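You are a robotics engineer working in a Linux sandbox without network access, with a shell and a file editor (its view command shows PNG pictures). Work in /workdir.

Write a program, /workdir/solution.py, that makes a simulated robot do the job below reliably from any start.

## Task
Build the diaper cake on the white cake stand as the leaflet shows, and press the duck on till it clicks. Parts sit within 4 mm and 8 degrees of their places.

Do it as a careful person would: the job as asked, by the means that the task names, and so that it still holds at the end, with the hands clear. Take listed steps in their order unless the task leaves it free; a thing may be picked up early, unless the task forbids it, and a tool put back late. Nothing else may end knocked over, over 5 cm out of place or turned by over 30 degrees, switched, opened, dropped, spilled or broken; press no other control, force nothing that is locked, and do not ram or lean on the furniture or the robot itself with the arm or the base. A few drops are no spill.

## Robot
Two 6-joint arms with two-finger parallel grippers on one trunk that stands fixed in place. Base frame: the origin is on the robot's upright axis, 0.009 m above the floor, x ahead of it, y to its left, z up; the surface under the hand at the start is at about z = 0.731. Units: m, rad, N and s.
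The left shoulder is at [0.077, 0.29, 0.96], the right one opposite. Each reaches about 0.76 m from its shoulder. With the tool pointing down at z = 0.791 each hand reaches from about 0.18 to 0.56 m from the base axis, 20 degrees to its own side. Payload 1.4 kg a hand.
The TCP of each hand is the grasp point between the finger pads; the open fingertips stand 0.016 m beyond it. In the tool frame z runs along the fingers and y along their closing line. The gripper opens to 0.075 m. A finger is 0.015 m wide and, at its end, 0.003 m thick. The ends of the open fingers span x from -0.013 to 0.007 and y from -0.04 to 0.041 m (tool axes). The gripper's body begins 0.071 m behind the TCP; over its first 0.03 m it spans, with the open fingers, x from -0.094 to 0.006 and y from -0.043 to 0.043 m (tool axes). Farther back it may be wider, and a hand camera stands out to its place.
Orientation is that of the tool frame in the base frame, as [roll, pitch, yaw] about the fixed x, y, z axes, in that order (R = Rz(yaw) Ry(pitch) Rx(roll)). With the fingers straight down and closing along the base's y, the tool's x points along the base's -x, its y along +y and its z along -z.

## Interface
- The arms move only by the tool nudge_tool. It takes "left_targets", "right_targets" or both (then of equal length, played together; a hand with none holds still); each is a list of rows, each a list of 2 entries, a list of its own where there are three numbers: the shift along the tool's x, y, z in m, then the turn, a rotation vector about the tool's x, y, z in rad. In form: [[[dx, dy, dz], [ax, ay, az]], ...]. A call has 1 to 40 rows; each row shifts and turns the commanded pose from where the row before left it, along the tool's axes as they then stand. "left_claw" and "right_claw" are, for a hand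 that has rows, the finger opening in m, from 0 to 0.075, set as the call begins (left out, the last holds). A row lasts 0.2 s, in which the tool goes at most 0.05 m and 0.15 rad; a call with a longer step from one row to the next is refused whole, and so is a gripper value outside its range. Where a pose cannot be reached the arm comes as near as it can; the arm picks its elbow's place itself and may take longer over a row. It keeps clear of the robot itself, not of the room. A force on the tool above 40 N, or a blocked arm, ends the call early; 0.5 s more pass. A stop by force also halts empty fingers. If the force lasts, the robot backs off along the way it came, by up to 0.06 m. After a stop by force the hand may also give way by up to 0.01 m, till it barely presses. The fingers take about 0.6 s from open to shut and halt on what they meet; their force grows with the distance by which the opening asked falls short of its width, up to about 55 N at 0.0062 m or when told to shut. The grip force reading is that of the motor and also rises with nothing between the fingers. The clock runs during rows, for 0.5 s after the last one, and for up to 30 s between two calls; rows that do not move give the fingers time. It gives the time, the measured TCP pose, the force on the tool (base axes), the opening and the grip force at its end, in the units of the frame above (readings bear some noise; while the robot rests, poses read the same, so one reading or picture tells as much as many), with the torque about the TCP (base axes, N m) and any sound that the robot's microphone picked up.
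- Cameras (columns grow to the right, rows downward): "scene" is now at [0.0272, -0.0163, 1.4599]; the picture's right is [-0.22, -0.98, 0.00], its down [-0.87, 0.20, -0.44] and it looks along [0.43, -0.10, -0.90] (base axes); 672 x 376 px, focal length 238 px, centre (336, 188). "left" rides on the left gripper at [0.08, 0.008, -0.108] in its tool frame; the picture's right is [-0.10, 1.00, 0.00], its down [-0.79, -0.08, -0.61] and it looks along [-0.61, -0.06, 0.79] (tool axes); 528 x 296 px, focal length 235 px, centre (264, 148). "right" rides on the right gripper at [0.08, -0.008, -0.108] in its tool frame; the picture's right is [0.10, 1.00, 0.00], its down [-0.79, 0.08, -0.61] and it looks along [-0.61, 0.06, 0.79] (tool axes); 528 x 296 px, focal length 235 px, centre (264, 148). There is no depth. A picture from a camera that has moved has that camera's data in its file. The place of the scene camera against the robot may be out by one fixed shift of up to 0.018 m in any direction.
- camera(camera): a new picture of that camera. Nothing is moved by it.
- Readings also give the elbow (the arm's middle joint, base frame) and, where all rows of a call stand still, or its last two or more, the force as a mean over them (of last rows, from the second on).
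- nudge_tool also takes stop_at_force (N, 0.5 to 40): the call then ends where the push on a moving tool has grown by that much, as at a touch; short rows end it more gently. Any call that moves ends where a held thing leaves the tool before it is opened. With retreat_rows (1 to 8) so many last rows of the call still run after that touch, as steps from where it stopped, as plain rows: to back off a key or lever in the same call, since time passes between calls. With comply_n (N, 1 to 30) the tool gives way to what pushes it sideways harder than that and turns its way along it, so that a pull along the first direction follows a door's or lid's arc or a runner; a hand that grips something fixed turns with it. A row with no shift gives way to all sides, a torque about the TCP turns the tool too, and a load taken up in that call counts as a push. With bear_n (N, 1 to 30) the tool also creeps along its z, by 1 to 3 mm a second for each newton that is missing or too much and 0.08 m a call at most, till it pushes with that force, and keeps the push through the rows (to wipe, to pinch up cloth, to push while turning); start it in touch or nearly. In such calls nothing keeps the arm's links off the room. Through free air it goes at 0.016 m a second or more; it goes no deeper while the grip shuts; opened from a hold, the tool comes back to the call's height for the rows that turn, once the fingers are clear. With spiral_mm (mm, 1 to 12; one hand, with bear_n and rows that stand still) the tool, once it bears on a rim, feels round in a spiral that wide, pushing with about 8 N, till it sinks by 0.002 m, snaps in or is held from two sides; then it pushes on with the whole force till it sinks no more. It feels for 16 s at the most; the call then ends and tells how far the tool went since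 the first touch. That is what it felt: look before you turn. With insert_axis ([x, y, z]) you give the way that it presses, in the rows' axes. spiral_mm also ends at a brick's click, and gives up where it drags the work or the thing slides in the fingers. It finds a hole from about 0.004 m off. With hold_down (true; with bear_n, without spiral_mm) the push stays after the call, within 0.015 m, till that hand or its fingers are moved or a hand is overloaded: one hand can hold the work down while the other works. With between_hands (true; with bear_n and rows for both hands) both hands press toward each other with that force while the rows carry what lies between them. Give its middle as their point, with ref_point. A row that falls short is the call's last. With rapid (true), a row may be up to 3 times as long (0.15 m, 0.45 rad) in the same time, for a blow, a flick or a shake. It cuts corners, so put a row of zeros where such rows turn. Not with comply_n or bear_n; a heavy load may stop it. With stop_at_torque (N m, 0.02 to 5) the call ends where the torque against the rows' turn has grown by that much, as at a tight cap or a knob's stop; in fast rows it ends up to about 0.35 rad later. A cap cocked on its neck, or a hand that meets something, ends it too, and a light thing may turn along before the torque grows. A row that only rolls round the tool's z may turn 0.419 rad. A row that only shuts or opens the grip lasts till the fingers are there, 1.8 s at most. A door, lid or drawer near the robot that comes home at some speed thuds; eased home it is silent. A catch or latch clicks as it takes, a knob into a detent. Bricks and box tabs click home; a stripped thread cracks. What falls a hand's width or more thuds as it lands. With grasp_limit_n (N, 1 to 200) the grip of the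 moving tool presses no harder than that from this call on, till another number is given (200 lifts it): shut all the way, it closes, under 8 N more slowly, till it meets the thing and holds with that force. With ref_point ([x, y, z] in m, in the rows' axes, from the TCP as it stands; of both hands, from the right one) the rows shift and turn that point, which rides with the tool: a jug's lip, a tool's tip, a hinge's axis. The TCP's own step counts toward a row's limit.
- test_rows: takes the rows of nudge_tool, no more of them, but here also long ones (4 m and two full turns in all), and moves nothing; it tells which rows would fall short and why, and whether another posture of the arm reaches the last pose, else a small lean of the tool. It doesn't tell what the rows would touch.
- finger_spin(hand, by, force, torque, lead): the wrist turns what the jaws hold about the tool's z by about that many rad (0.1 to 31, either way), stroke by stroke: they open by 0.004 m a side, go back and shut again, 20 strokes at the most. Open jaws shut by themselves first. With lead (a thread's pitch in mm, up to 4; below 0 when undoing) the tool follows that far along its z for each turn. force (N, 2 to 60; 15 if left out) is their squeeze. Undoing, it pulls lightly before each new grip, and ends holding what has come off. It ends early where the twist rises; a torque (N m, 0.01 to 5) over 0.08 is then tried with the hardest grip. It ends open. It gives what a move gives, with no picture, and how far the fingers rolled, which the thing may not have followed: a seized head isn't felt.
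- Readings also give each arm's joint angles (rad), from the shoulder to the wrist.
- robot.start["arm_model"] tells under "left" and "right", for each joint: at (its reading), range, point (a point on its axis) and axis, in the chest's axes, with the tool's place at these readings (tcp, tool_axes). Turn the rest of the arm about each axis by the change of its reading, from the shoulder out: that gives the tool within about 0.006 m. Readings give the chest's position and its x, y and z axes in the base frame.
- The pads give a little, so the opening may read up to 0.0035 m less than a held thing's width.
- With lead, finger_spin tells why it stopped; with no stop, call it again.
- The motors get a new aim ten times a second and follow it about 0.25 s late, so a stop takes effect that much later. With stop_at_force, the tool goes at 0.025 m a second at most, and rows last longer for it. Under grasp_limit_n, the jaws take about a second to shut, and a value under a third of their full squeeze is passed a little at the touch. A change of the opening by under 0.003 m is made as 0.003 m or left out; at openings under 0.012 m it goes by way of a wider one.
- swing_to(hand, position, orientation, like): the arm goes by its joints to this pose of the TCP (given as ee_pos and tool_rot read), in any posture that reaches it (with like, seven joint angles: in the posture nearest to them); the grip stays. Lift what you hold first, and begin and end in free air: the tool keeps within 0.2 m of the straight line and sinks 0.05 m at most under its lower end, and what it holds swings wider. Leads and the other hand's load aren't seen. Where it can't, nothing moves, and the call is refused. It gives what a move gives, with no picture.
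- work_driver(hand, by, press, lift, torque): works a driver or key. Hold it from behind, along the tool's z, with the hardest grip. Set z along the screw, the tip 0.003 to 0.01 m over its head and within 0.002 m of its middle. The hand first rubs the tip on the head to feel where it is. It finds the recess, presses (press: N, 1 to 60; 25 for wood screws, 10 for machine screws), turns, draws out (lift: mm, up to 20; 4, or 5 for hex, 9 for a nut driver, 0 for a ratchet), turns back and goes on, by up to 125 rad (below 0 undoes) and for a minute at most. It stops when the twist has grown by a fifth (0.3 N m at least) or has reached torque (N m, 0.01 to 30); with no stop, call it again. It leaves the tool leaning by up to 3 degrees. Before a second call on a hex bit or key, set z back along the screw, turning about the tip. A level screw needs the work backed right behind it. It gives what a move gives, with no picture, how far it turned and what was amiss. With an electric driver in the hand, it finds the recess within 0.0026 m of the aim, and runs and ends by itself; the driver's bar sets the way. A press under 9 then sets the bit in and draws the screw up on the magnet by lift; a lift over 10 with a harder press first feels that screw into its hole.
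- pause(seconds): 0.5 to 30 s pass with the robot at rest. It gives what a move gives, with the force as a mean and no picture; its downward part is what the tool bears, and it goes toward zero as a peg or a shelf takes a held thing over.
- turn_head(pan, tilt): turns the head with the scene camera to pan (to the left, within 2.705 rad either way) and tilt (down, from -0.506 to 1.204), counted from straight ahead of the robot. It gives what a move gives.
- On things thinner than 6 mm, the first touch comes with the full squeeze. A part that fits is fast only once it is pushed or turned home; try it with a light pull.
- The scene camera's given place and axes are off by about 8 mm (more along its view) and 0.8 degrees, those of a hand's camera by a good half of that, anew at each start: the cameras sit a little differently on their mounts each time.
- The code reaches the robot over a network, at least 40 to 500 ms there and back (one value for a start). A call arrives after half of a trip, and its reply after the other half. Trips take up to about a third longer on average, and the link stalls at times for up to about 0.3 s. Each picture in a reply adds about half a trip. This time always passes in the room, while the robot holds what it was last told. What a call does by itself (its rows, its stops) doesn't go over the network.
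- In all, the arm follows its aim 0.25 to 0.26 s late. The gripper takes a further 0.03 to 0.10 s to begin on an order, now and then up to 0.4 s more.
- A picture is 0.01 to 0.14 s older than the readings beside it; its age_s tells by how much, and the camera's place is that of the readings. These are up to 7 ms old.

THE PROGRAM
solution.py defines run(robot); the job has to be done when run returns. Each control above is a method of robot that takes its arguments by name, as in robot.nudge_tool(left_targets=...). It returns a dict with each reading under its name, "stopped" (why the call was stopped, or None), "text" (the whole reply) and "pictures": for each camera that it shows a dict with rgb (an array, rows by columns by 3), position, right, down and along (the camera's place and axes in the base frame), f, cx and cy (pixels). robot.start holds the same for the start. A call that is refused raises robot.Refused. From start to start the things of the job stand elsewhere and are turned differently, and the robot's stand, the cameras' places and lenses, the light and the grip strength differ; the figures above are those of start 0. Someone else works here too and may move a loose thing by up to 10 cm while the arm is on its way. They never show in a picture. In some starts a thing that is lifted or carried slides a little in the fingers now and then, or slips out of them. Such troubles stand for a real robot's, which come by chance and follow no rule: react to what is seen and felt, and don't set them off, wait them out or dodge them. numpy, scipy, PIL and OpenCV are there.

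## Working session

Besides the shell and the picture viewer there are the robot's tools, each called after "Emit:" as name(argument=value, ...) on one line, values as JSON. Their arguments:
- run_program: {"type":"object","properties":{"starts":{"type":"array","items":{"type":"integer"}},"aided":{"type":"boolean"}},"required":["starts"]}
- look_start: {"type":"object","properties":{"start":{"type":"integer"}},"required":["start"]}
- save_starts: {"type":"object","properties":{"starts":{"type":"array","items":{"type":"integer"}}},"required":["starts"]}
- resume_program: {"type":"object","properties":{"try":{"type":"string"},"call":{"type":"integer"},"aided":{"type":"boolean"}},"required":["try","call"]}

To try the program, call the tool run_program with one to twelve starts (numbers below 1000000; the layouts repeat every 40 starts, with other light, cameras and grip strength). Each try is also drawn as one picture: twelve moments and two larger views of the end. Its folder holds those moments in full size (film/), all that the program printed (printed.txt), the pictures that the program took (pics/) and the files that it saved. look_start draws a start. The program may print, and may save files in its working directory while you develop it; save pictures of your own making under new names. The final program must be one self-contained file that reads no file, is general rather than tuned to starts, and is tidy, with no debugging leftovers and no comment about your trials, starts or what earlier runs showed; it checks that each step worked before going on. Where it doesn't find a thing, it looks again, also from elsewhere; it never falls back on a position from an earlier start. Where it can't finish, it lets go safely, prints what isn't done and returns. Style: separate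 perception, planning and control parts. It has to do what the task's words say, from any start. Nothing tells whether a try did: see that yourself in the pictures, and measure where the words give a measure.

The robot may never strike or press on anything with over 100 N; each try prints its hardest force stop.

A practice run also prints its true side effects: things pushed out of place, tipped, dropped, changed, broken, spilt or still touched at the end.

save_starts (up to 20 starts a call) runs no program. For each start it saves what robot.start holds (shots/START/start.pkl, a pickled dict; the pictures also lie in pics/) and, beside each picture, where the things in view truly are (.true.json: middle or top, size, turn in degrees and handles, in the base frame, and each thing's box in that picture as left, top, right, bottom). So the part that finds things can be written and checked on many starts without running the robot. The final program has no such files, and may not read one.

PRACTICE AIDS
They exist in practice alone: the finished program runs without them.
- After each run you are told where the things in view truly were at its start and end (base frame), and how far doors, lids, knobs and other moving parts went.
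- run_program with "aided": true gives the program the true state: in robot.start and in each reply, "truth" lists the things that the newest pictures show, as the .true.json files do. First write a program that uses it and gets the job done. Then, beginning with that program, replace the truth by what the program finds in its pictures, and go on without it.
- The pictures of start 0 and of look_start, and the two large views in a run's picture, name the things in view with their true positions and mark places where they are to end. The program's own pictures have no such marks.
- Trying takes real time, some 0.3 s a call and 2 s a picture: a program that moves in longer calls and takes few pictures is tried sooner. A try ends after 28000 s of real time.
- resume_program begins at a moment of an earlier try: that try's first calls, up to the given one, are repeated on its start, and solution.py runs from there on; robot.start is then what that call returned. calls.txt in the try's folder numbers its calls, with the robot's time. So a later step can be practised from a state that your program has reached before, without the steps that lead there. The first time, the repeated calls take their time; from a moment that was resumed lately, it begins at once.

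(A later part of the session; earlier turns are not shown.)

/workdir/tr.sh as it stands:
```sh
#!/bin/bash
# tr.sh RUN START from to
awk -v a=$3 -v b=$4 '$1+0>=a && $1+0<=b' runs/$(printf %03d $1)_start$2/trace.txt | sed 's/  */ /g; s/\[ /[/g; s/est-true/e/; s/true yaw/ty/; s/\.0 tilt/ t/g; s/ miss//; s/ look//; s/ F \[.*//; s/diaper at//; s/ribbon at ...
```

Emit:
run_program(starts=[42,44,48,50,62,65,54,61,46,40,70,57], aided=true)

```text
start 42: the program ran to its end; ended at 761 s after 407 calls; force stops 0; side effects: none; picture: runs/024_start42/film.png
truly, at the start (base frame, m): cake stand middle [0.536, -0.124, 0.851], turned -98.0 degrees; ribbon band middle [0.672, 0.167, 0.769], turned -37.0 degrees; cake tier middle [0.5, -0.376, 0.768], turned -120.0 degrees; diaper roll middle [0.519, 0.045, 0.789], turned 26.0 degrees; diaper roll middle [0.397, 0.013, 0.789], turned 48.0 degrees; diaper roll middle [0.314, -0.105, 0.789], turned -141.0 degrees; diaper roll middle [0.41, 0.13, 0.789], turned -107.0 degrees; diaper roll middle [0.535, 0.238, 0.789], turned -149.0 degrees; diaper roll middle [0.706, 0.004, 0.789], turned -58.0 degrees; diaper roll middle [0.478, 0.307, 0.789], turned -95.0 degrees; terry roll middle [0.513, -0.566, 0.789], turned -12.0 degrees; terry roll middle [0.318, -0.285, 0.789], turned 165.0 degrees; terry roll middle [0.375, -0.149, 0.789], turned 176.0 degrees; terry roll middle [0.247, -0.497, 0.789], turned -2.0 degrees; duck topper middle [0.351, -0.395, 0.763], turned 90.0 degrees
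truly, at the end (base frame, m): cake stand middle [0.536, -0.124, 0.851], turned -98.0 degrees; ribbon band middle [0.538, -0.122, 0.785], turned 138.0 degrees; cake tier middle [0.5, -0.376, 0.768], turned -120.0 degrees; diaper roll middle [0.582, -0.104, 0.81], turned -26.0 degrees; diaper roll middle [0.549, -0.075, 0.81], turned 48.0 degrees; diaper roll middle [0.546, -0.173, 0.81], turned -141.0 degrees; diaper roll middle [0.582, -0.145, 0.81], turned -98.0 degrees; diaper roll middle [0.505, -0.162, 0.81], turned 154.0 degrees; diaper roll middle [0.651, -0.051, 0.767], turned -162.0 degrees; diaper roll middle [0.505, -0.085, 0.81], turned -115.0 degrees; terry roll middle [0.513, -0.566, 0.789], turned -12.0 degrees; terry roll middle [0.318, -0.285, 0.789], turned 165.0 degrees; terry roll middle [0.375, -0.149, 0.789], turned 176.0 degrees; terry roll middle [0.247, -0.497, 0.789], turned -2.0 degrees; duck topper middle [0.351, -0.395, 0.763], turned 90.0 degrees
Setback: no hand can bring the diaper roll to its place
Setback: no hand can bring the diaper roll to its place
Setback: no hand can bring the diaper roll to its place
Setback: no hand can bring the diaper roll to its place
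Setback: no hand can bring the diaper roll to its place
Setback: no hand can bring the diaper roll to its place
Setback: no hand can bring the diaper roll to its place
Not done: diaper roll: 1 of 7 not in place; cake tier: 1 of 1 not in place; terry roll: 4 of 4 not in place; duck topper: 1 of 1 not in place; the duck has not clicked

start 44: the program ran to its end; ended at 1089 s after 652 calls; force stops 0; side effects: none; picture: runs/024_start44/film.png
truly, at the start (base frame, m): cake stand middle [0.59, -0.182, 0.847], turned 97.0 degrees; ribbon band middle [0.599, 0.072, 0.765], turned 134.0 degrees; cake tier middle [0.602, -0.435, 0.764], turned 2.0 degrees; diaper roll middle [0.401, -0.193, 0.784], turned -180.0 degrees; diaper roll middle [0.627, 0.24, 0.784], turned 159.0 degrees; diaper roll middle [0.367, 0.029, 0.784], turned 177.0 degrees; diaper roll middle [0.356, 0.269, 0.784], turned 168.0 degrees; diaper roll middle [0.634, 0.325, 0.784], turned -178.0 degrees; diaper roll middle [0.511, 0.256, 0.784], turned -156.0 degrees; diaper roll middle [0.334, 0.113, 0.784], turned 83.0 degrees; terry roll middle [0.491, -0.485, 0.784], turned 136.0 degrees; terry roll middle [0.358, -0.341, 0.784], turned 126.0 degrees; terry roll middle [0.439, -0.376, 0.784], turned -156.0 degrees; terry roll middle [0.401, -0.505, 0.784], turned -132.0 degrees; duck topper middle [0.601, -0.586, 0.759], turned -172.0 degrees; wide purple spool middle [0.416, 0.504, 0.776], turned 2.0 degrees
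truly, at the end (base frame, m): cake stand middle [0.59, -0.182, 0.847], turned 97.0 degrees; ribbon band middle [0.591, -0.18, 0.781], turned 148.0 degrees; cake tier middle [0.591, -0.181, 0.87], turned 147.0 degrees; diaper roll middle [0.539, -0.184, 0.805], turned 90.0 degrees; diaper roll middle [0.596, -0.131, 0.805], turned 145.0 degrees; diaper roll middle [0.555, -0.146, 0.805], turned 180.0 degrees; diaper roll middle [0.563, -0.222, 0.805], turned 36.0 degrees; terry roll middle [0.619, -0.175, 0.894], turned 175.0 degrees; terry roll middle [0.584, -0.152, 0.894], turned 134.0 degrees; terry roll middle [0.56, -0.189, 0.894], turned -131.0 degrees; terry roll middle [0.596, -0.212, 0.894], turned -57.0 degrees; duck topper middle [0.589, -0.181, 0.974], turned 147.0 degrees; wide purple spool middle [0.416, 0.504, 0.776], turned 2.0 degrees; wide pink spool middle [0.414, 0.571, 0.776], turned 2.0 degrees; wide teal spool middle [0.411, 0.639, 0.776], turned 2.0 degrees; spool rest middle [0.412, 0.605, 0.749], turned -88.0 degrees
The cake is built and the duck has clicked.

start 48: the program ran to its end; ended at 1279 s after 754 calls; force stops 0; side effects: none; picture: runs/024_start48/film.png
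truly, at the start (base frame, m): cake stand middle [0.541, -0.095, 0.838], turned -94.0 degrees; ribbon band middle [0.648, 0.274, 0.756], turned -8.0 degrees; cake tier middle [0.614, -0.328, 0.755], turned -141.0 degrees; diaper roll middle [0.431, 0.111, 0.775], turned 167.0 degrees; diaper roll middle [0.451, 0.234, 0.775], turned 154.0 degrees; diaper roll middle [0.347, 0.292, 0.775], turned 35.0 degrees; diaper roll middle [0.658, 0.079, 0.775], turned -52.0 degrees; diaper roll middle [0.317, 0.015, 0.775], turned 25.0 degrees; diaper roll middle [0.361, 0.12, 0.775], turned 48.0 degrees; diaper roll middle [0.502, 0.306, 0.775], turned -23.0 degrees; terry roll middle [0.436, -0.327, 0.775], turned 90.0 degrees; terry roll middle [0.248, -0.395, 0.775], turned -17.0 degrees; terry roll middle [0.325, -0.477, 0.775], turned -178.0 degrees; terry roll middle [0.36, -0.259, 0.775], turned 171.0 degrees; duck topper middle [0.497, -0.479, 0.75], turned 54.0 degrees; wide purple spool middle [0.509, 0.572, 0.767], turned -10.0 degrees
truly, at the end (base frame, m): cake stand middle [0.541, -0.095, 0.838], turned -94.0 degrees; ribbon band middle [0.542, -0.097, 0.772], turned 39.0 degrees; cake tier middle [0.541, -0.097, 0.861], turned 38.0 degrees; diaper roll middle [0.551, -0.045, 0.796], turned 101.0 degrees; diaper roll middle [0.492, -0.094, 0.796], turned 1.0 degrees; diaper roll middle [0.51, -0.135, 0.796], turned -57.0 degrees; diaper roll middle [0.507, -0.055, 0.796], turned -8.0 degrees; terry roll middle [0.51, -0.094, 0.885], turned 61.0 degrees; terry roll middle [0.538, -0.127, 0.885], turned -56.0 degrees; terry roll middle [0.546, -0.066, 0.885], turned 173.0 degrees; duck topper middle [0.542, -0.095, 0.965], turned 39.0 degrees; wide purple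 spool middle [0.509, 0.572, 0.767], turned -10.0 degrees
The cake is built and the duck has clicked.

start 50: the program ran to its end; ended at 1403 s after 849 calls; force stops 0; side effects: none; picture: runs/024_start50/film.png
truly, at the start (base frame, m): cake stand middle [0.587, -0.14, 0.852], turned -18.0 degrees; ribbon band middle [0.645, 0.056, 0.77], turned -103.0 degrees; cake tier middle [0.63, -0.444, 0.769], turned -112.0 degrees; diaper roll middle [0.542, 0.177, 0.79], turned 86.0 degrees; diaper roll middle [0.415, 0.03, 0.79], turned -40.0 degrees; diaper roll middle [0.702, 0.173, 0.79], turned -173.0 degrees; diaper roll middle [0.345, -0.057, 0.79], turned -120.0 degrees; diaper roll middle [0.483, 0.126, 0.79], turned 79.0 degrees; diaper roll middle [0.47, 0.254, 0.79], turned -26.0 degrees; diaper roll middle [0.621, 0.308, 0.79], turned 2.0 degrees; terry roll middle [0.367, -0.208, 0.79], turned 42.0 degrees; terry roll middle [0.406, -0.138, 0.79], turned -60.0 degrees; terry roll middle [0.284, -0.434, 0.79], turned 71.0 degrees; terry roll middle [0.471, -0.341, 0.79], turned 159.0 degrees; duck topper middle [0.46, -0.596, 0.764], turned 84.0 degrees; wide purple spool middle [0.583, 0.511, 0.782], turned -13.0 degrees
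truly, at the end (base frame, m): cake stand middle [0.587, -0.14, 0.852], turned -18.0 degrees; ribbon band middle [0.588, -0.138, 0.786], turned 148.0 degrees; cake tier middle [0.587, -0.139, 0.875], turned 148.0 degrees; diaper roll middle [0.594, -0.091, 0.811], turned 72.0 degrees; diaper roll middle [0.537, -0.143, 0.811], turned 123.0 degrees; diaper roll middle [0.552, -0.104, 0.811], turned -163.0 degrees; diaper roll middle [0.559, -0.181, 0.811], turned 53.0 degrees; terry roll middle [0.579, -0.109, 0.9], turned 85.0 degrees; terry roll middle [0.594, -0.168, 0.9], turned -37.0 degrees; terry roll middle [0.557, -0.147, 0.9], turned 143.0 degrees; terry roll middle [0.616, -0.133, 0.9], turned 178.0 degrees; duck topper middle [0.586, -0.139, 0.979], turned 147.0 degrees
The cake is built and the duck has clicked.

start 62: the program ran to its end; ended at 1401 s after 822 calls; force stops 0; side effects: none; picture: runs/024_start62/film.png
truly, at the start (base frame, m): cake stand middle [0.598, 0.038, 0.84], turned 168.0 degrees; ribbon band middle [0.647, 0.281, 0.758], turned 22.0 degrees; cake tier middle [0.612, -0.216, 0.757], turned 104.0 degrees; diaper roll middle [0.487, 0.237, 0.778], turned -94.0 degrees; diaper roll middle [0.396, 0.04, 0.778], turned -140.0 degrees; diaper roll middle [0.381, 0.333, 0.778], turned -56.0 degrees; diaper roll middle [0.397, 0.226, 0.778], turned 127.0 degrees; diaper roll middle [0.594, 0.501, 0.778], turned 93.0 degrees; diaper roll middle [0.397, 0.158, 0.778], turned -96.0 degrees; diaper roll middle [0.457, 0.362, 0.778], turned -78.0 degrees; terry roll middle [0.414, -0.258, 0.778], turned 93.0 degrees; terry roll middle [0.483, -0.129, 0.778], turned 8.0 degrees; terry roll middle [0.567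, -0.374, 0.778], turned -41.0 degrees; terry roll middle [0.476, -0.245, 0.778], turned -11.0 degrees; duck topper middle [0.717, -0.356, 0.752], turned 158.0 degrees; wide purple spool middle [0.436, 0.699, 0.77], turned 3.0 degrees
truly, at the end (base frame, m): cake stand middle [0.598, 0.037, 0.84], turned 168.0 degrees; ribbon band middle [0.599, 0.036, 0.774], turned 36.0 degrees; cake tier middle [0.598, 0.037, 0.863], turned 43.0 degrees; diaper roll middle [0.549, 0.041, 0.799], turned -126.0 degrees; diaper roll middle [0.569, 0.078, 0.799], turned -83.0 degrees; diaper roll middle [0.565, 0.0, 0.799], turned 78.0 degrees; diaper roll middle [0.606, -0.011, 0.799], turned -129.0 degrees; diaper roll middle [0.613, 0.087, 0.799], turned -153.0 degrees; terry roll middle [0.567, 0.042, 0.888], turned 87.0 degrees; terry roll middle [0.594, 0.008, 0.888], turned 13.0 degrees; terry roll middle [0.603, 0.066, 0.888], turned 87.0 degrees; duck topper middle [0.599, 0.038, 0.967], turned 34.0 degrees; wide purple spool middle [0.436, 0.699, 0.77], turned 3.0 degrees
The cake is built and the duck has clicked.

start 65: the program ran to its end; ended at 1155 s after 730 calls; force stops 0; side effects: none; picture: runs/024_start65/film.png
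truly, at the start (base frame, m): cake stand middle [0.577, 0.132, 0.838], turned 80.0 degrees; ribbon band middle [0.52, 0.356, 0.756], turned -79.0 degrees; cake tier middle [0.715, -0.068, 0.755], turned -86.0 degrees; diaper roll middle [0.312, 0.218, 0.775], turned -141.0 degrees; diaper roll middle [0.415, 0.007, 0.775], turned -141.0 degrees; diaper roll middle [0.397, 0.317, 0.775], turned -73.0 degrees; diaper roll middle [0.352, 0.079, 0.775], turned 37.0 degrees; diaper roll middle [0.281, 0.327, 0.775], turned -79.0 degrees; diaper roll middle [0.466, 0.497, 0.775], turned -157.0 degrees; diaper roll middle [0.376, 0.402, 0.775], turned 3.0 degrees; terry roll middle [0.496, -0.079, 0.775], turned 94.0 degrees; terry roll middle [0.398, -0.095, 0.775], turned -109.0 degrees; terry roll middle [0.579, -0.204, 0.775], turned 120.0 degrees; terry roll middle [0.465, -0.163, 0.775], turned -29.0 degrees; duck topper middle [0.483, -0.298, 0.749], turned 45.0 degrees
truly, at the end (base frame, m): cake stand middle [0.577, 0.132, 0.838], turned 80.0 degrees; ribbon band middle [0.578, 0.133, 0.772], turned 137.0 degrees; cake tier middle [0.578, 0.133, 0.861], turned 138.0 degrees; diaper roll middle [0.584, 0.082, 0.796], turned -155.0 degrees; diaper roll middle [0.543, 0.095, 0.796], turned 78.0 degrees; diaper roll middle [0.549, 0.172, 0.796], turned -121.0 degrees; diaper roll middle [0.529, 0.135, 0.796], turned -45.0 degrees; terry roll middle [0.576, 0.162, 0.885], turned 86.0 degrees; terry roll middle [0.609, 0.133, 0.885], turned -62.0 degrees; terry roll middle [0.578, 0.102, 0.885], turned 172.0 degrees; terry roll middle [0.546, 0.13, 0.885], turned 24.0 degrees; duck topper middle [0.577, 0.132, 0.965], turned 141.0 degrees; wide purple spool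 middle [0.257, 0.738, 0.767], turned 14.0 degrees; wide pink spool middle [0.24, 0.803, 0.767], turned 14.0 degrees; narrow yellow spool middle [0.38, 0.762, 0.767], turned 14.0 degrees
The cake is built and the duck has clicked.

start 54: the program ran to its end; ended at 1446 s after 833 calls; force stops 0; side effects: none; picture: runs/024_start54/film.png
truly, at the start (base frame, m): cake stand middle [0.473, 0.15, 0.837], turned -77.0 degrees; ribbon band middle [0.508, 0.467, 0.755], turned -72.0 degrees; cake tier middle [0.719, 0.056, 0.754], turned -46.0 degrees; diaper roll middle [0.501, 0.339, 0.775], turned -77.0 degrees; diaper roll middle [0.29, 0.405, 0.775], turned -151.0 degrees; diaper roll middle [0.299, 0.332, 0.775], turned 175.0 degrees; diaper roll middle [0.358, 0.272, 0.775], turned 132.0 degrees; diaper roll middle [0.397, 0.361, 0.775], turned 51.0 degrees; diaper roll middle [0.354, 0.452, 0.775], turned -109.0 degrees; diaper roll middle [0.237, 0.569, 0.775], turned -148.0 degrees; terry roll middle [0.334, 0.04, 0.775], turned -150.0 degrees; terry roll middle [0.658, -0.18, 0.775], turned 59.0 degrees; terry roll middle [0.622, -0.314, 0.775], turned -146.0 degrees; terry roll middle [0.533, 0.011, 0.775], turned -5.0 degrees; duck topper middle [0.47, -0.23, 0.749], turned 93.0 degrees
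truly, at the end (base frame, m): cake stand middle [0.49, 0.169, 0.837], turned -76.0 degrees; ribbon band middle [0.492, 0.171, 0.771], turned 121.0 degrees; cake tier middle [0.49, 0.169, 0.86], turned 121.0 degrees; diaper roll middle [0.484, 0.121, 0.796], turned -111.0 degrees; diaper roll middle [0.444, 0.15, 0.796], turned 51.0 degrees; diaper roll middle [0.516, 0.211, 0.796], turned -60.0 degrees; diaper roll middle [0.475, 0.219, 0.796], turned -141.0 degrees; diaper roll middle [0.444, 0.192, 0.796], turned 157.0 degrees; terry roll middle [0.52, 0.161, 0.885], turned -135.0 degrees; terry roll middle [0.46, 0.176, 0.885], turned 65.0 degrees; terry roll middle [0.484, 0.14, 0.885], turned -58.0 degrees; terry roll middle [0.498, 0.197, 0.885], turned -56.0 degrees; duck topper middle [0.49, 0.17, 0.965], turned 124.0 degrees; wide purple spool middle [0.236, 0.75, 0.767], turned 13.0 degrees; wide pink spool middle [0.22, 0.816, 0.767], turned 13.0 degrees; narrow yellow spool middle [0.359, 0.773, 0.767], turned 13.0 degrees
Not done: ribbon band: 1 of 1 not in place; diaper roll: 1 of 7 not in place

start 61: the program ran to its end; ended at 1403 s after 769 calls; force stops 0; side effects: none; picture: runs/024_start61/film.png
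truly, at the start (base frame, m): cake stand middle [0.574, -0.078, 0.835], turned -74.0 degrees; ribbon band middle [0.571, 0.134, 0.753], turned 9.0 degrees; cake tier middle [0.767, -0.27, 0.752], turned 59.0 degrees; diaper roll middle [0.459, -0.273, 0.773], turned -146.0 degrees; diaper roll middle [0.372, -0.034, 0.773], turned 87.0 degrees; diaper roll middle [0.415, 0.203, 0.773], turned 122.0 degrees; diaper roll middle [0.375, 0.278, 0.773], turned -10.0 degrees; diaper roll middle [0.454, 0.075, 0.773], turned -28.0 degrees; diaper roll middle [0.595, 0.306, 0.773], turned -87.0 degrees; diaper roll middle [0.359, 0.117, 0.773], turned 119.0 degrees; terry roll middle [0.535, -0.247, 0.773], turned -54.0 degrees; terry roll middle [0.582, -0.454, 0.773], turned -83.0 degrees; terry roll middle [0.561, -0.331, 0.773], turned 56.0 degrees; terry roll middle [0.502, -0.428, 0.773], turned -175.0 degrees; duck topper middle [0.785, -0.423, 0.747], turned 155.0 degrees; wide purple spool middle [0.332, 0.55, 0.765], turned 12.0 degrees
truly, at the end (base frame, m): cake stand middle [0.579, -0.063, 0.835], turned -73.0 degrees; ribbon band middle [0.582, -0.065, 0.769], turned 51.0 degrees; cake tier middle [0.579, -0.064, 0.858], turned 54.0 degrees; diaper roll middle [0.54, -0.034, 0.794], turned -121.0 degrees; diaper roll middle [0.558, -0.11, 0.794], turned 68.0 degrees; diaper roll middle [0.579, -0.012, 0.794], turned -27.0 degrees; diaper roll middle [0.53, -0.076, 0.794], turned -24.0 degrees; terry roll middle [0.584, -0.091, 0.883], turned 12.0 degrees; terry roll middle [0.609, -0.055, 0.883], turned -98.0 degrees; terry roll middle [0.574, -0.032, 0.883], turned 140.0 degrees; terry roll middle [0.548, -0.072, 0.883], turned -158.0 degrees; duck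 topper middle [0.58, -0.062, 0.963], turned 48.0 degrees; wide purple spool middle [0.332, 0.55, 0.765], turned 12.0 degrees; wide pink spool middle [0.319, 0.617, 0.765], turned 12.0 degrees; wide teal spool middle [0.305, 0.683, 0.765], turned 12.0 degrees; spool rest middle [0.312, 0.65, 0.737], turned -78.0 degrees
The cake is built and the duck has clicked.

start 46: the program ran to its end; ended at 1197 s after 724 calls; force stops 0; side effects: none; picture: runs/024_start46/film.png
truly, at the start (base frame, m): cake stand middle [0.447, -0.168, 0.851], turned -96.0 degrees; ribbon band middle [0.575, 0.131, 0.769], turned -98.0 degrees; cake tier middle [0.607, -0.347, 0.768], turned 175.0 degrees; diaper roll middle [0.321, 0.0, 0.788], turned -155.0 degrees; diaper roll middle [0.517, 0.341, 0.788], turned 40.0 degrees; diaper roll middle [0.295, -0.131, 0.788], turned 55.0 degrees; diaper roll middle [0.463, 0.002, 0.788], turned 138.0 degrees; diaper roll middle [0.596, -0.014, 0.788], turned 1.0 degrees; diaper roll middle [0.328, 0.19, 0.788], turned 89.0 degrees; diaper roll middle [0.408, 0.263, 0.788], turned -121.0 degrees; terry roll middle [0.236, -0.226, 0.788], turned 85.0 degrees; terry roll middle [0.386, 0.074, 0.788], turned -139.0 degrees; terry roll middle [0.393, -0.332, 0.788], turned 167.0 degrees; terry roll middle [0.44, -0.499, 0.788], turned 10.0 degrees; duck topper middle [0.207, -0.49, 0.762], turned 17.0 degrees
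truly, at the end (base frame, m): cake stand middle [0.447, -0.168, 0.851], turned -96.0 degrees; ribbon band middle [0.448, -0.166, 0.785], turned 140.0 degrees; cake tier middle [0.447, -0.168, 0.874], turned 136.0 degrees; diaper roll middle [0.415, -0.206, 0.809], turned 68.0 degrees; diaper roll middle [0.418, -0.126, 0.809], turned 22.0 degrees; diaper roll middle [0.46, -0.121, 0.809], turned 54.0 degrees; diaper roll middle [0.397, -0.167, 0.809], turned 73.0 degrees; terry roll middle [0.417, -0.171, 0.898], turned 6.0 degrees; terry roll middle [0.445, -0.136, 0.898], turned -159.0 degrees; terry roll middle [0.45, -0.199, 0.898], turned -127.0 degrees; terry roll middle [0.477, -0.165, 0.898], turned 57.0 degrees; duck topper middle [0.446, -0.167, 0.978], turned 140.0 degrees; wide purple spool middle [0.442, 0.53, 0.78], turned -11.0 degrees; wide pink spool middle [0.455, 0.596, 0.78], turned -11.0 degrees; wide teal spool middle [0.467, 0.662, 0.78], turned -11.0 degrees; spool rest middle [0.461, 0.629, 0.753], turned -101.0 degrees
The cake is built and the duck has clicked.

start 40: the program ran to its end; ended at 1115 s after 578 calls; force stops 0; side effects: none; picture: runs/024_start40/film.png
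truly, at the start (base frame, m): cake stand middle [0.416, -0.068, 0.841], turned -81.0 degrees; ribbon band middle [0.392, 0.151, 0.759], turned -72.0 degrees; cake tier middle [0.602, -0.319, 0.758], turned -108.0 degrees; diaper roll middle [0.563, 0.052, 0.779], turned 46.0 degrees; diaper roll middle [0.219, -0.057, 0.779], turned 58.0 degrees; diaper roll middle [0.251, 0.181, 0.779], turned 180.0 degrees; diaper roll middle [0.223, 0.286, 0.779], turned 176.0 degrees; diaper roll middle [0.22, 0.025, 0.779], turned -163.0 degrees; diaper roll middle [0.466, 0.333, 0.779], turned -98.0 degrees; diaper roll middle [0.332, 0.39, 0.779], turned -73.0 degrees; terry roll middle [0.379, -0.459, 0.779], turned -146.0 degrees; terry roll middle [0.424, -0.327, 0.779], turned 55.0 degrees; terry roll middle [0.388, -0.564, 0.779], turned -34.0 degrees; terry roll middle [0.287, -0.418, 0.779], turned 24.0 degrees; duck topper middle [0.296, -0.32, 0.753], turned -27.0 degrees; diaper cake leaflet middle [0.726, 0.135, 0.869], turned -82.0 degrees
truly, at the end (base frame, m): cake stand middle [0.416, -0.068, 0.841], turned -81.0 degrees; ribbon band middle [0.418, -0.066, 0.775], turned 157.0 degrees; cake tier middle [0.417, -0.066, 0.864], turned 157.0 degrees; diaper roll middle [0.394, -0.113, 0.8], turned -42.0 degrees; diaper roll middle [0.377, -0.04, 0.8], turned 73.0 degrees; diaper roll middle [0.368, -0.08, 0.8], turned 137.0 degrees; diaper roll middle [0.414, -0.02, 0.8], turned -152.0 degrees; terry roll middle [0.428, -0.096, 0.889], turned -37.0 degrees; terry roll middle [0.445, -0.056, 0.889], turned 95.0 degrees; terry roll middle [0.405, -0.038, 0.889], turned 14.0 degrees; terry roll middle [0.387, -0.08, 0.889], turned 102.0 degrees; duck topper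 middle [0.416, -0.068, 0.969], turned 159.0 degrees; wide purple spool middle [0.241, 0.563, 0.771], turned 6.0 degrees; wide pink spool middle [0.234, 0.63, 0.771], turned 6.0 degrees; wide teal spool middle [0.227, 0.697, 0.771], turned 6.0 degrees; narrow yellow spool middle [0.366, 0.569, 0.771], turned 6.0 degrees
The cake is built and the duck has clicked.

start 70: the program ran to its end; ended at 1172 s after 706 calls; force stops 0; side effects: none; picture: runs/024_start70/film.png
truly, at the start (base frame, m): cake stand middle [0.517, -0.086, 0.849], turned -87.0 degrees; ribbon band middle [0.53, 0.162, 0.767], turned -97.0 degrees; cake tier middle [0.29, -0.408, 0.766], turned -17.0 degrees; diaper roll middle [0.322, -0.025, 0.786], turned 122.0 degrees; diaper roll middle [0.365, 0.067, 0.786], turned 58.0 degrees; diaper roll middle [0.42, 0.392, 0.786], turned 140.0 degrees; diaper roll middle [0.399, 0.165, 0.786], turned -5.0 degrees; diaper roll middle [0.547, 0.31, 0.786], turned 92.0 degrees; diaper roll middle [0.355, 0.262, 0.786], turned 134.0 degrees; diaper roll middle [0.428, 0.293, 0.786], turned 158.0 degrees; terry roll middle [0.549, -0.389, 0.786], turned -84.0 degrees; terry roll middle [0.422, -0.269, 0.786], turned -43.0 degrees; terry roll middle [0.335, -0.23, 0.786], turned 142.0 degrees; terry roll middle [0.293, -0.133, 0.786], turned 97.0 degrees; duck topper middle [0.624, -0.292, 0.76], turned -130.0 degrees
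truly, at the end (base frame, m): cake stand middle [0.517, -0.086, 0.849], turned -87.0 degrees; ribbon band middle [0.519, -0.087, 0.783], turned 50.0 degrees; cake tier middle [0.518, -0.086, 0.872], turned 48.0 degrees; diaper roll middle [0.52, -0.036, 0.807], turned 115.0 degrees; diaper roll middle [0.482, -0.053, 0.807], turned 128.0 degrees; diaper roll middle [0.493, -0.128, 0.807], turned -42.0 degrees; diaper roll middle [0.469, -0.093, 0.807], turned 68.0 degrees; terry roll middle [0.52, -0.116, 0.896], turned 25.0 degrees; terry roll middle [0.487, -0.089, 0.896], turned 134.0 degrees; terry roll middle [0.514, -0.055, 0.896], turned 110.0 degrees; duck topper middle [0.518, -0.085, 0.976], turned 49.0 degrees; wide purple spool middle [0.43, 0.566, 0.778], turned -3.0 degrees; wide pink spool middle [0.434, 0.634, 0.778], turned -3.0 degrees; wide teal spool middle [0.438, 0.701, 0.778], turned -3.0 degrees; spool rest middle [0.436, 0.667, 0.751], turned -93.0 degrees
The cake is built and the duck has clicked.

start 57: the program ran to its end; ended at 1394 s after 835 calls; force stops 0; side effects: none; picture: runs/024_start57/film.png
truly, at the start (base frame, m): cake stand middle [0.411, 0.115, 0.835], turned -78.0 degrees; ribbon band middle [0.43, 0.363, 0.753], turned -72.0 degrees; cake tier middle [0.53, -0.093, 0.752], turned 39.0 degrees; diaper roll middle [0.535, 0.243, 0.773], turned -124.0 degrees; diaper roll middle [0.234, 0.358, 0.773], turned 110.0 degrees; diaper roll middle [0.271, 0.273, 0.773], turned -1.0 degrees; diaper roll middle [0.459, 0.506, 0.773], turned 13.0 degrees; diaper roll middle [0.202, 0.533, 0.773], turned 170.0 degrees; diaper roll middle [0.247, 0.466, 0.773], turned 167.0 degrees; diaper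 roll middle [0.332, 0.517, 0.773], turned -157.0 degrees; terry roll middle [0.338, -0.25, 0.773], turned -178.0 degrees; terry roll middle [0.385, -0.133, 0.773], turned -134.0 degrees; terry roll middle [0.269, 0.014, 0.773], turned -48.0 degrees; terry roll middle [0.227, 0.123, 0.773], turned 74.0 degrees; duck topper middle [0.533, -0.291, 0.747], turned -90.0 degrees; diaper cake leaflet middle [0.659, 0.463, 0.863], turned -70.0 degrees
truly, at the end (base frame, m): cake stand middle [0.41, 0.115, 0.835], turned -78.0 degrees; ribbon band middle [0.41, 0.118, 0.769], turned -154.0 degrees; cake tier middle [0.409, 0.116, 0.858], turned -156.0 degrees; diaper roll middle [0.371, 0.147, 0.794], turned -179.0 degrees; diaper roll middle [0.431, 0.069, 0.794], turned 94.0 degrees; diaper roll middle [0.363, 0.105, 0.794], turned 4.0 degrees; diaper roll middle [0.388, 0.071, 0.794], turned 98.0 degrees; terry roll middle [0.421, 0.145, 0.883], turned 165.0 degrees; terry roll middle [0.4, 0.086, 0.883], turned -109.0 degrees; terry roll middle [0.44, 0.106, 0.883], turned -24.0 degrees; terry roll middle [0.383, 0.125, 0.883], turned -170.0 degrees; duck topper middle [0.41, 0.115, 0.963], turned -155.0 degrees; narrow yellow spool middle [0.284, 0.759, 0.765], turned 13.0 degrees; narrow red spool middle [0.272, 0.812, 0.765], turned 13.0 degrees
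Setback: the duck topper has slipped out of the fingers
Setback: the duck topper did not lie well in the hand
The cake is built and the duck has clicked.
```

```bash
cd /workdir && python score.py 24; cat score.py | head -40; grep -E "FAILED|PICK|GONE|!!" runs/024_start42/trace.txt | cut -c1-160 | tail -14; ./tr.sh 24 42 335 400 | cut -c1-140 | head -70
```

```text
40 diapers [1.7 2.5 2.  1.4 2.2 0.2 1.9] terry [1.5 1.1 1.  1.1] (by band's turn max 3.7) tilt 0 band 1.1/0/2° tier 1.2/0/2° duck 0.7/1/4° snap
42 diapers [1.2 1.4 0.5 2.  0.7 0.7] terry [] (by band's turn max 4.1) tilt 0 band 0.2/0/-2° tier 254.9/-106/100° duck 328.7/-215/-50° NO SNAP
44 diapers [1.3 2.1 0.7 3.2 1.7 0.5 1.7] terry [1.4 0.5 0.6 0.5] (by band's turn max 4.0) tilt 0 band 0.8/0/1° tier 0.5/0/0° duck 0.7/0/0° snap
46 diapers [1.  1.2 0.3 0.6 2.1 1.  1. ] terry [1.2 1.1 0.7 1.2] (by band's turn max 2.6) tilt 0 band 1.0/0/1° tier 1.0/0/-3° duck 0.7/0/1° snap
48 diapers [1.  1.  0.8 1.6 1.5 1.  3.1] terry [0.8 2.2 1.2 2.5] (by band's turn max 3.1) tilt 0 band 0.9/0/0° tier 1.4/0/-1° duck 0.6/0/0° snap
50 diapers [0.8 0.7 1.7 0.4 1.5 0.7 0.7] terry [1.9 2.5 0.9 1.6] (by band's turn max 2.8) tilt 0 band 0.8/0/2° tier 0.6/0/2° duck 0.7/0/0° snap
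54 diapers [3.3 2.7 1.8 6.6 2.2 2.5 4.8] terry [0.1 1.  2.2 1.9] (by band's turn max 7.4) tilt 0 band 0.7/0/1° tier 1.0/0/1° duck 0.6/1/4° snap
57 diapers [1.4 1.6 0.8 0.7 1.1 1.7 0.6] terry [1.  0.5 1.7 2.2] (by band's turn max 2.3) tilt 0 band 1.3/0/1° tier 0.6/0/-1° duck 0.7/1/-0° snap
61 diapers [3.5 2.3 1.9 1.2 1.8 1.7 1.2] terry [2.8 3.9 0.9 4.8] (by band's turn max 5.8) tilt 0 band 0.7/0/-2° tier 0.9/0/1° duck 0.7/1/-5° snap
62 diapers [2.2 1.  1.7 0.7 0.3 1.1 2.7] terry [0.4 1.4 1.9 1.6] (by band's turn max 2.7) tilt 0 band 1.6/0/0° tier 1.0/0/7° duck 0.7/0/-2° snap
65 diapers [1.8 2.2 1.  1.2 0.6 0.9 1.6] terry [1.  1.1 1.  0.6] (by band's turn max 2.2) tilt 0 band 1.6/0/-0° tier 0.4/0/0° duck 0.7/0/4° snap
70 diapers [1.7 0.8 0.9 2.4 1.8 1.2 2. ] terry [2.  1.3 1.3 1. ] (by band's turn max 3.2) tilt 0 band 1.0/0/1° tier 0.7/0/-1° duck 0.7/0/0° snap
"""score.py RUN [starts]: true final errors from an aided run's log"""
import pickle,sys,glob,numpy as np
D=np.pi/180
def wrap(a): return (a+180)%360-180
def final(log):
    S=None;rolls={'diaper roll':[],'terry roll':[]};one={}
    for n,kw,o in log:
        T=o.get('truth') or [];s=[t for t in T if t['name']=='cake stand']
        if not s: continue
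        S=s[0]
        for t in T:
            d=(np.array(t['centre'])-S['centre'])*1e3+[0,0,105];c=complex(*d[:2])*np.exp(-1j*S['yaw']*D)
            if t['name'] in rolls and abs(c)<65 and abs(d[2]-(63.5 if 'diaper' in t['name'] else 152.5))<6:
                rolls[t['name']]=[r for r in rolls[t['name']] if abs(r[0]-c)>20]+[(c,t['tilt'])]
            elif t['name'] in ('ribbon band','cake tier','duck topper'):
                y=t['yaw']-S['yaw'];one[t['name']]=(c-{'r':-3j,'c':-1j,'d':.7}[t['name'][0]]*np.exp(1j*y*D),d[2]-{'r':39,'c':128,'d':232}[t['name'][0]],y,t['tilt'])
    return rolls,one
def errs(rolls,ph):
    return [np.array([abs(c-r*np.exp(1j*(ph+a+np.arange(n)*360/n)*D)).min() for c,_ in rolls[k]]) for k,r,a,n in (('diaper roll',49.7,90,7),('terry roll',31,45,4))]
def report(rolls,one):
    if 'ribbon band' not in one: return 'no band'
    b=one['ribbon band'][2];P=b+np.arange(-10,10,.25)
    ph=P[np.argmin([np.sum(np.concatenate(errs(rolls,p)+[[0]])**2) for p in P])];e=errs(rolls,ph)
    return (f"diapers {e[0].round(1)} terry {e[1].round(1)} (by band's turn max {np.concatenate(errs(rolls,b)+[[0]]).max():.1f}) tilt {max([0]+[t for k in rolls for _,t in rolls[k]])} "
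      +' '.join(f"{k.split()[k[0]!='d']} {abs(v[0]):.1f}/{v[1]:.0f}/{wrap(v[2]-ph):.0f}°" for k,v in one.items()))
if __name__=='__main__':
    for d in sorted(glob.glob(f'runs/{int(sys.argv[1]):03d}_*'),key=lambda d:int(d.split('start')[1])):
        log,looks=pickle.load(open(d+'/log.pkl','rb'));r=final(log)
        print(d.split('start')[1],report(*r),'snap' if any('snap' in (o.get('heard') or '') for _,_,o in log) else 'NO SNAP')
51 PICK left ribbon band [610. 360.  23.] pitch 52 q [-0.1  1.2  0.9  0.4 -0.8 -0.7] t=291 cpu=45
102 PICK left diaper roll [513.  42.  42.] pitch 67 q [-0.6  0.7  2.1 -0.8 -0.4 -0.1] t=371 cpu=49
141 PICK right diaper roll [404. 128.  42.] pitch 67 q [ 0.9  0.7  2.  -0.8  0.   0. ] t=423 cpu=52
178 PICK left diaper roll [391.  10.  42.] pitch 57 q [-0.7  0.4  2.4 -0.7  0.1  0.1] t=475 cpu=56
215 PICK right diaper roll [ 306. -108.   42.] pitch 45 q [ 0.5  0.   2.7 -0.3 -0.4 -0.4] t=527 cpu=59
264 PICK left diaper roll [529. 236.  42.] pitch 67 q [-0.4  0.6  2.2 -0.7 -0.8 -0.4] t=597 cpu=62
306 PICK left diaper roll [473. 304.  42.] pitch 45 q [-0.   0.3  2.3 -0.3 -0.1 -0. ] t=657 cpu=64
400 FAILED no hand can bring the diaper roll to its place
401 FAILED no hand can bring the diaper roll to its place
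402 FAILED no hand can bring the diaper roll to its place
403 FAILED no hand can bring the diaper roll to its place
404 FAILED no hand can bring the diaper roll to its place
405 FAILED no hand can bring the diaper roll to its place
406 FAILED no hand can bring the diaper roll to its place
335 left all 529 0.96 part 68 0.98  [-30.2 38.7 63.1] yaw 16 tilt 0.5 e [0.8 -0.3 -0.9] ty -115 t 0
336 right all 397 0.98 part 2 1.00  [-30.3 38.9 63.2] yaw 16 tilt 0.4 e [0.7 -0.1 -0.8] ty -115 t 0
337 grip (np.float64(0.066),) 0.0662 0.0
338 glide [0.7 -0.7 -2.8] z 119
339 glide [-2.9 2.9 -4.6] z 144
340 left all 477 0.96 part 82 1.00  [-31.4 39.1 63.1] yaw 16 tilt 0.0 e [-0.4 0.1 -0.9] ty -115 t 0
341 right all 466 0.96 part 4 1.00  [-31.4 39. 63.1] yaw 16 tilt 0.0 e [-0.4 -0. -0.9] ty -115 t 0
341 RELEASED misfit 0.53  [-31.4 39. 63.1] yaw 16 tilt 0.0 e [-0.4 -0. -0.9] ty -115 t 0
344 right all 59 0.54 part 0 0.00  [-31.4 39. 63.1] yaw 16 tilt 0.0 e [-0.4 -0. -0.9] ty -115 t 0
352 settle [-5.3 -17.4 -1.2]
353 glide [3. 4.4 45.8] z 42
354 glide [-2.1 10.7 1.6] z 42
355 glide [-0.7 -8.8 -19.3] z 93
357 scene all 652 0.98 part 0 0.00  [-31.4 39. 63.1] yaw 16 tilt 0.0 e [-0.4 -0. -0.9] ty -115 t 0
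357 scene all 0 0.00 
359 right all 220 0.98 part 16 1.00  [-31.4 38.9 63.1] yaw 16 tilt 0.0 e [-0.4 -0.1 -0.9] ty -115 t 0
359 right all 0 0.00 
361 right all 231 1.00 part 0 0.00  [-31.5 39. 63.1] yaw 16 tilt 0.0 e [-0.5 0. -0.9] ty -115 t 0
363 settle [-1.7 0.2 0.3]
364 glide [-1.7 1.6 -0.2] z 43
365 glide [3. 5.4 1.3] z 43
366 glide [-1.2 -1.2 -15.1] z 94
368 scene all 648 0.97 part 0 0.00  [-31.5 39. 63.1] yaw 16 tilt 0.0 e [-0.5 0. -0.9] ty -115 t 0
368 scene all 0 0.00 
370 right all 177 0.99 part 12 1.00  [-31.5 39. 63.1] yaw 16 tilt 0.0 e [-0.5 0. -0.9] ty -115 t 0
370 right all 0 0.00 
372 right all 259 0.99 part 0 0.00  [-31.4 39. 63.1] yaw 16 tilt 0.0 e [-0.4 -0. -0.9] ty -115 t 0
375 settle [1. -0.2 -0.3]
376 glide [3.6 2.4 16.6] z 28
377 glide [8.8 5.7 6.4] z 28
378 glide [-5.5 -3.2 -23. ] z 84
380 scene all 643 0.97 part 0 0.00  [-31.4 39. 63.1] yaw 16 tilt 0.0 e [-0.4 -0. -0.9] ty -115 t 0
380 scene all 0 0.00 
382 right all 134 1.00 part 8 1.00  [-31.4 39. 63.1] yaw 16 tilt 0.0 e [-0.4 -0. -0.9] ty -115 t 0
382 right all 0 0.00 
384 right all 298 0.91 part 0 0.00  [-31.4 39. 63.1] yaw 16 tilt 0.0 e [-0.4 0. -0.9] ty -115 t 0
387 settle [0.3 -1. -1.3]
388 glide [0. 2.2 5.3] z 24
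389 glide [8.4 5.7 5.7] z 24
390 glide [-4.6 -2.6 -20.4] z 80
392 scene all 642 0.97 part 0 0.00  [-31.4 39. 63.1] yaw 16 tilt 0.0 e [-0.4 0. -0.9] ty -115 t 0
392 scene all 0 0.00 
394 right all 120 0.99 part 13 1.00  [-31.5 39.1 63.1] yaw 16 tilt 0.0 e [-0.5 0.1 -0.9] ty -115 t 0
394 right all 0 0.00 
396 right all 139 0.97 part 1 1.00  [-31.4 39.1 63.1] yaw 16 tilt 0.0 e [-0.4 0.1 -0.9] ty -115 t 0
396 right all 0 0.00 
399 left all 40 0.85 part 0 0.00  [-31.4 39.1 63.1] yaw 16 tilt 0.0 e [-0.4 0.1 -0.9] ty -115 t 0
399 left all 0 0.00 
400 FAILED no hand can bring the diaper roll to its place
```

```bash
cd /workdir && python ov.py 24 42 2 1.5 344 357 359 361 && cat src/p4_control.py
```

```text
# ======================================================================================
# Control: friction makes each joint trail its aim, so the aim leads by what was last needed.
# ======================================================================================

class Arm:
    PLAY = np.array([.004, .012, .011, .008, .007, .006])
    STIFFNESS = np.array([80, 80, 80, 11, 10, 10])  # N m per rad
    ROW_SHIFT, ROW_TURN, MOST_ROWS = 0.048, 0.145, 32

    def __init__(self, world, side):
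        self.world, self.side, self.model = world, side, world.arms[side]
        self.aim, self.wanted = self.model.joints.copy(), self.model.joints.copy()
        self.way = np.ones(6, int)  # the way that each joint was last driven
        self.moved = np.zeros(6, bool)  # the joints that the last move drove
        self.lead = np.array([0 * self.PLAY, self.PLAY, -self.PLAY])  # by way, then by joint
        self.reply = world.robot.start

    @staticmethod
    def steps(path):
        tools = link_frames(np.asarray(path))[:, 6]
        moves = inverse(tools[:-1]) @ tools[1:]
        return np.stack([moves[:, :3, 3], rotation_vector(moves)], 1)

    def row_counts(self, path):
        return (length(self.steps(path)) / [self.ROW_SHIFT, self.ROW_TURN]).max(1)

    def send(self, aims, claw=None, rest=0, **options):
        """Drives the aim through these joint angles. Tells whether the call ran to its end."""
        path = [self.aim]
        for aim in aims:
            count = int(1.1 * self.row_counts([path[-1], aim])[0]) + 1
            path += list(np.linspace(path[-1], aim, count + 1)[1:])
        path += [path[-1]] * rest
        if claw is not None:
            options[self.side + '_claw'] = float(np.clip(claw, 0, WIDE_OPEN))
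        for first in range(0, len(path) - 1, self.MOST_ROWS):
            stretch = path[first:first + self.MOST_ROWS + 1]
            options[self.side + '_targets'] = self.steps(stretch).round(7).tolist()
            self.reply = self.world.robot.nudge_tool(**options)
            self.world.read(self.reply)
            self.aim = stretch[-1]
            if self.reply['stopped'] or any('out of reach' in key for key in self.reply):
                self.wanted = self.model.joints.copy()
                self.aim = self.wanted + (0 if self.reply['stopped'] else self.lead[self.way, range(6)])
                return False
        return True

    def drive(self, path, free=True, **options):
        """Takes the joints through these angles, one row each. In free air it learns the leads."""
        aims, turning_point = [], self.model.joints
        moved = np.zeros(6, bool)
        for joints in path:
            going = abs(joints - turning_point) > .003
            self.way = np.where(going, np.sign(joints - turning_point), self.way).astype(int)
            turning_point, moved = np.where(going, joints, turning_point), moved | going
            aims.append(np.where(moved, joints + self.lead[self.way, range(6)], self.aim))
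        self.wanted, self.moved = np.array(path[-1]), moved
        done = self.send(np.clip(aims, JOINT_LOW - .005, JOINT_HIGH + .005), **options)
        self.model.slack = self.way.astype(float)
        if done and free:
            self.learn()
        return done

    def learn(self):
        teachable = self.moved & (self.aim > JOINT_LOW) & (self.aim < JOINT_HIGH)
        self.lead[self.way, range(6)] += .6 * teachable * np.clip(self.wanted - self.model.joints, -.02, .02)
        self.lead = self.lead.clip(-.045, .045)

    def follow(self, corners, pace=1.0, **options):
        """Goes along straight lines in joint space, easing in and out."""
        corners = np.vstack([self.model.joints, corners])
        dense = np.vstack([corners[:1]] + [np.linspace(a, b, 9)[1:] for a, b in zip(corners, corners[1:])])
        covered_rows = np.r_[0, np.cumsum(self.row_counts(dense) + 1e-9)]
        count = int(covered_rows[-1] / (.8 * pace)) + 3
        speeds = np.minimum(np.minimum(np.arange(count), np.arange(count)[::-1]) + .7, 2.5)
        marks = np.cumsum(speeds) / speeds.sum() * covered_rows[-1]
        return self.drive(np.transpose([np.interp(marks, covered_rows, column) for column in dense.T]), **options)

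    @property
    def load(self):
        return next((part for part in self.world.parts if part.holder is self.model), None)

    def check(self, done):
        why = self.reply['stopped'] or 'out of reach'
        for part in self.world.parts:
            if part.holder and ('left the tool' in why or part.holder.gap < GRIPS[part.kind].held[0]):
                part.lose()
                raise Slipped(f'the {part.kind.name} has slipped out of the fingers')
        if not done:
            raise self.setback(f'the {self.side} arm did not get there: {why}')

    def setback(self, why):
        """A failure, whose posture later plans will avoid."""
        self.model.setbacks.append(self.model.joints)
        return Failed(why)

    def travel(self, goal, **options):
        """Goes to these joint angles, clear of everything. Tells whether there was a way."""
        path = Space(self.world, self.model, with_other_arm=True, with_load=True).path(goal)
        if path is not None:
            self.check(self.follow(path, .7 if self.load else 1, **options))
        return path is not None

    def park(self):
        goal = park_joints(self.side)
        if abs(goal - self.model.joints).max() > .1 and not self.travel(goal):
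            raise Failed(f'the {self.side} arm finds no way back')

    def glide(self, tool, step=0.007, start=None, **options):
        """Moves the tool along a straight line to this pose."""
        start = self.model.tool if start is None else start
        move = np.r_[tool[:3, 3] - start[:3, 3], rotation_vector(tool @ inverse(start))]
        count = int(max(length(move[:3]), .12 * length(move[3:])) / step) + 1
        tools = np.array([displaced(start, share * move) for share in np.linspace(0, 1, count + 1)[1:]])
        self.check(self.drive(self.model.solve(tools, self.way_between(start, tool)), **options))

    def way_between(self, start, end):
        change = self.model.solve(end) - self.model.solve(start)
        return np.where(abs(change) > .003, np.sign(change), self.way)

    def miss(self, tool, point=(0, 0, 0)):
        """How far a point that rides with the tool is from where this tool pose would have it."""
        return ((self.model.tool - tool) @ np.r_[point, 1])[:3]

    def settle(self, tool, tolerance, point=(0, 0, 0), upright_weight=0.5, tries=8):
        """Runs up to the pose, each joint the way it turns for going down, till the tool is there."""
        way = self.way_between(tool, shift(z=-.03) @ tool)
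        joints = self.model.solve(tool, way)
        for attempt in range(tries):
            near = length(self.miss(tool, point) * [1, 1, upright_weight]) < tolerance * (1 + .1 * attempt)
            if near and (self.way == way)[1:4].all():
                break
            self.check(self.drive([joints - back * way * self.PLAY for back in (1, 1, .6, .25, 0)]))

    def lower(self, tool, depth):
        """Goes straight down from this pose in ever shorter stages, until something holds the tool up.
        Tells how far above the end it has stayed."""
        lead = self.lead.copy()
        for left in (.085, .06, .036, .018, .008, .003, 0):
            if left < depth - .004 or not left:
                goal = shift(z=left - depth) @ tool
                self.glide(goal, min(.005, .0015 + left / 8), free=False)
                for _ in range(2):
                    if self.miss(goal)[Z] > (.005 if left else .0025):
                        self.learn()
                        self.glide(goal, .002, free=False)
                if self.miss(goal)[Z] > .005:
                    break
                if left:
                    self.learn()
        short = self.miss(shift(z=-depth) @ tool)[Z]
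        if short > .003:
            self.lead = lead
        return short

    def feel_round(self):
        """Circles ever wider with a light push down. Tells whether the tool has sunk."""
        start = self.model.tool
        for radius in (.0012, .002, .0028, .0036, .0045):
            spiral = circle(radius * np.minimum(np.arange(1, 15) / 3, 1), -.007, np.arange(14) * 30 * DEG)
            self.check(self.drive(self.model.solve(shift(*np.vstack([spiral, [0, 0, -.007]]).T) @ start), free=False))
            if self.miss(start)[Z] < -.0035:
                return True
        return False

    def push_down(self, point, forces):
        """Presses a point of the tool straight down, harder and harder, and eases off again: each
        joint is wound up like a spring by its share of the load. It ends at the duck's click."""
        frames, relaxed = self.model.frames(self.model.joints), self.aim
        axes = frames[range(6), :3, JOINT_AXES]
        wind_up = -np.cross(axes, carry(frames[6], point[None]) - frames[:6, :3, 3])[:, Z] / self.STIFFNESS
        for force in forces:
            before = self.model.tool
            done = self.send(np.linspace(self.aim, relaxed + force * wind_up, 5)[1:], rest=2)
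            if self.world.clicked or not done or length(self.miss(before, point)) > .008:
                break
        self.check(self.send(np.linspace(self.aim, relaxed, 9)[1:], rest=1))

    def grip(self, opening, force=200):
        self.check(self.send([], claw=opening, rest=1, grasp_limit_n=force))
```

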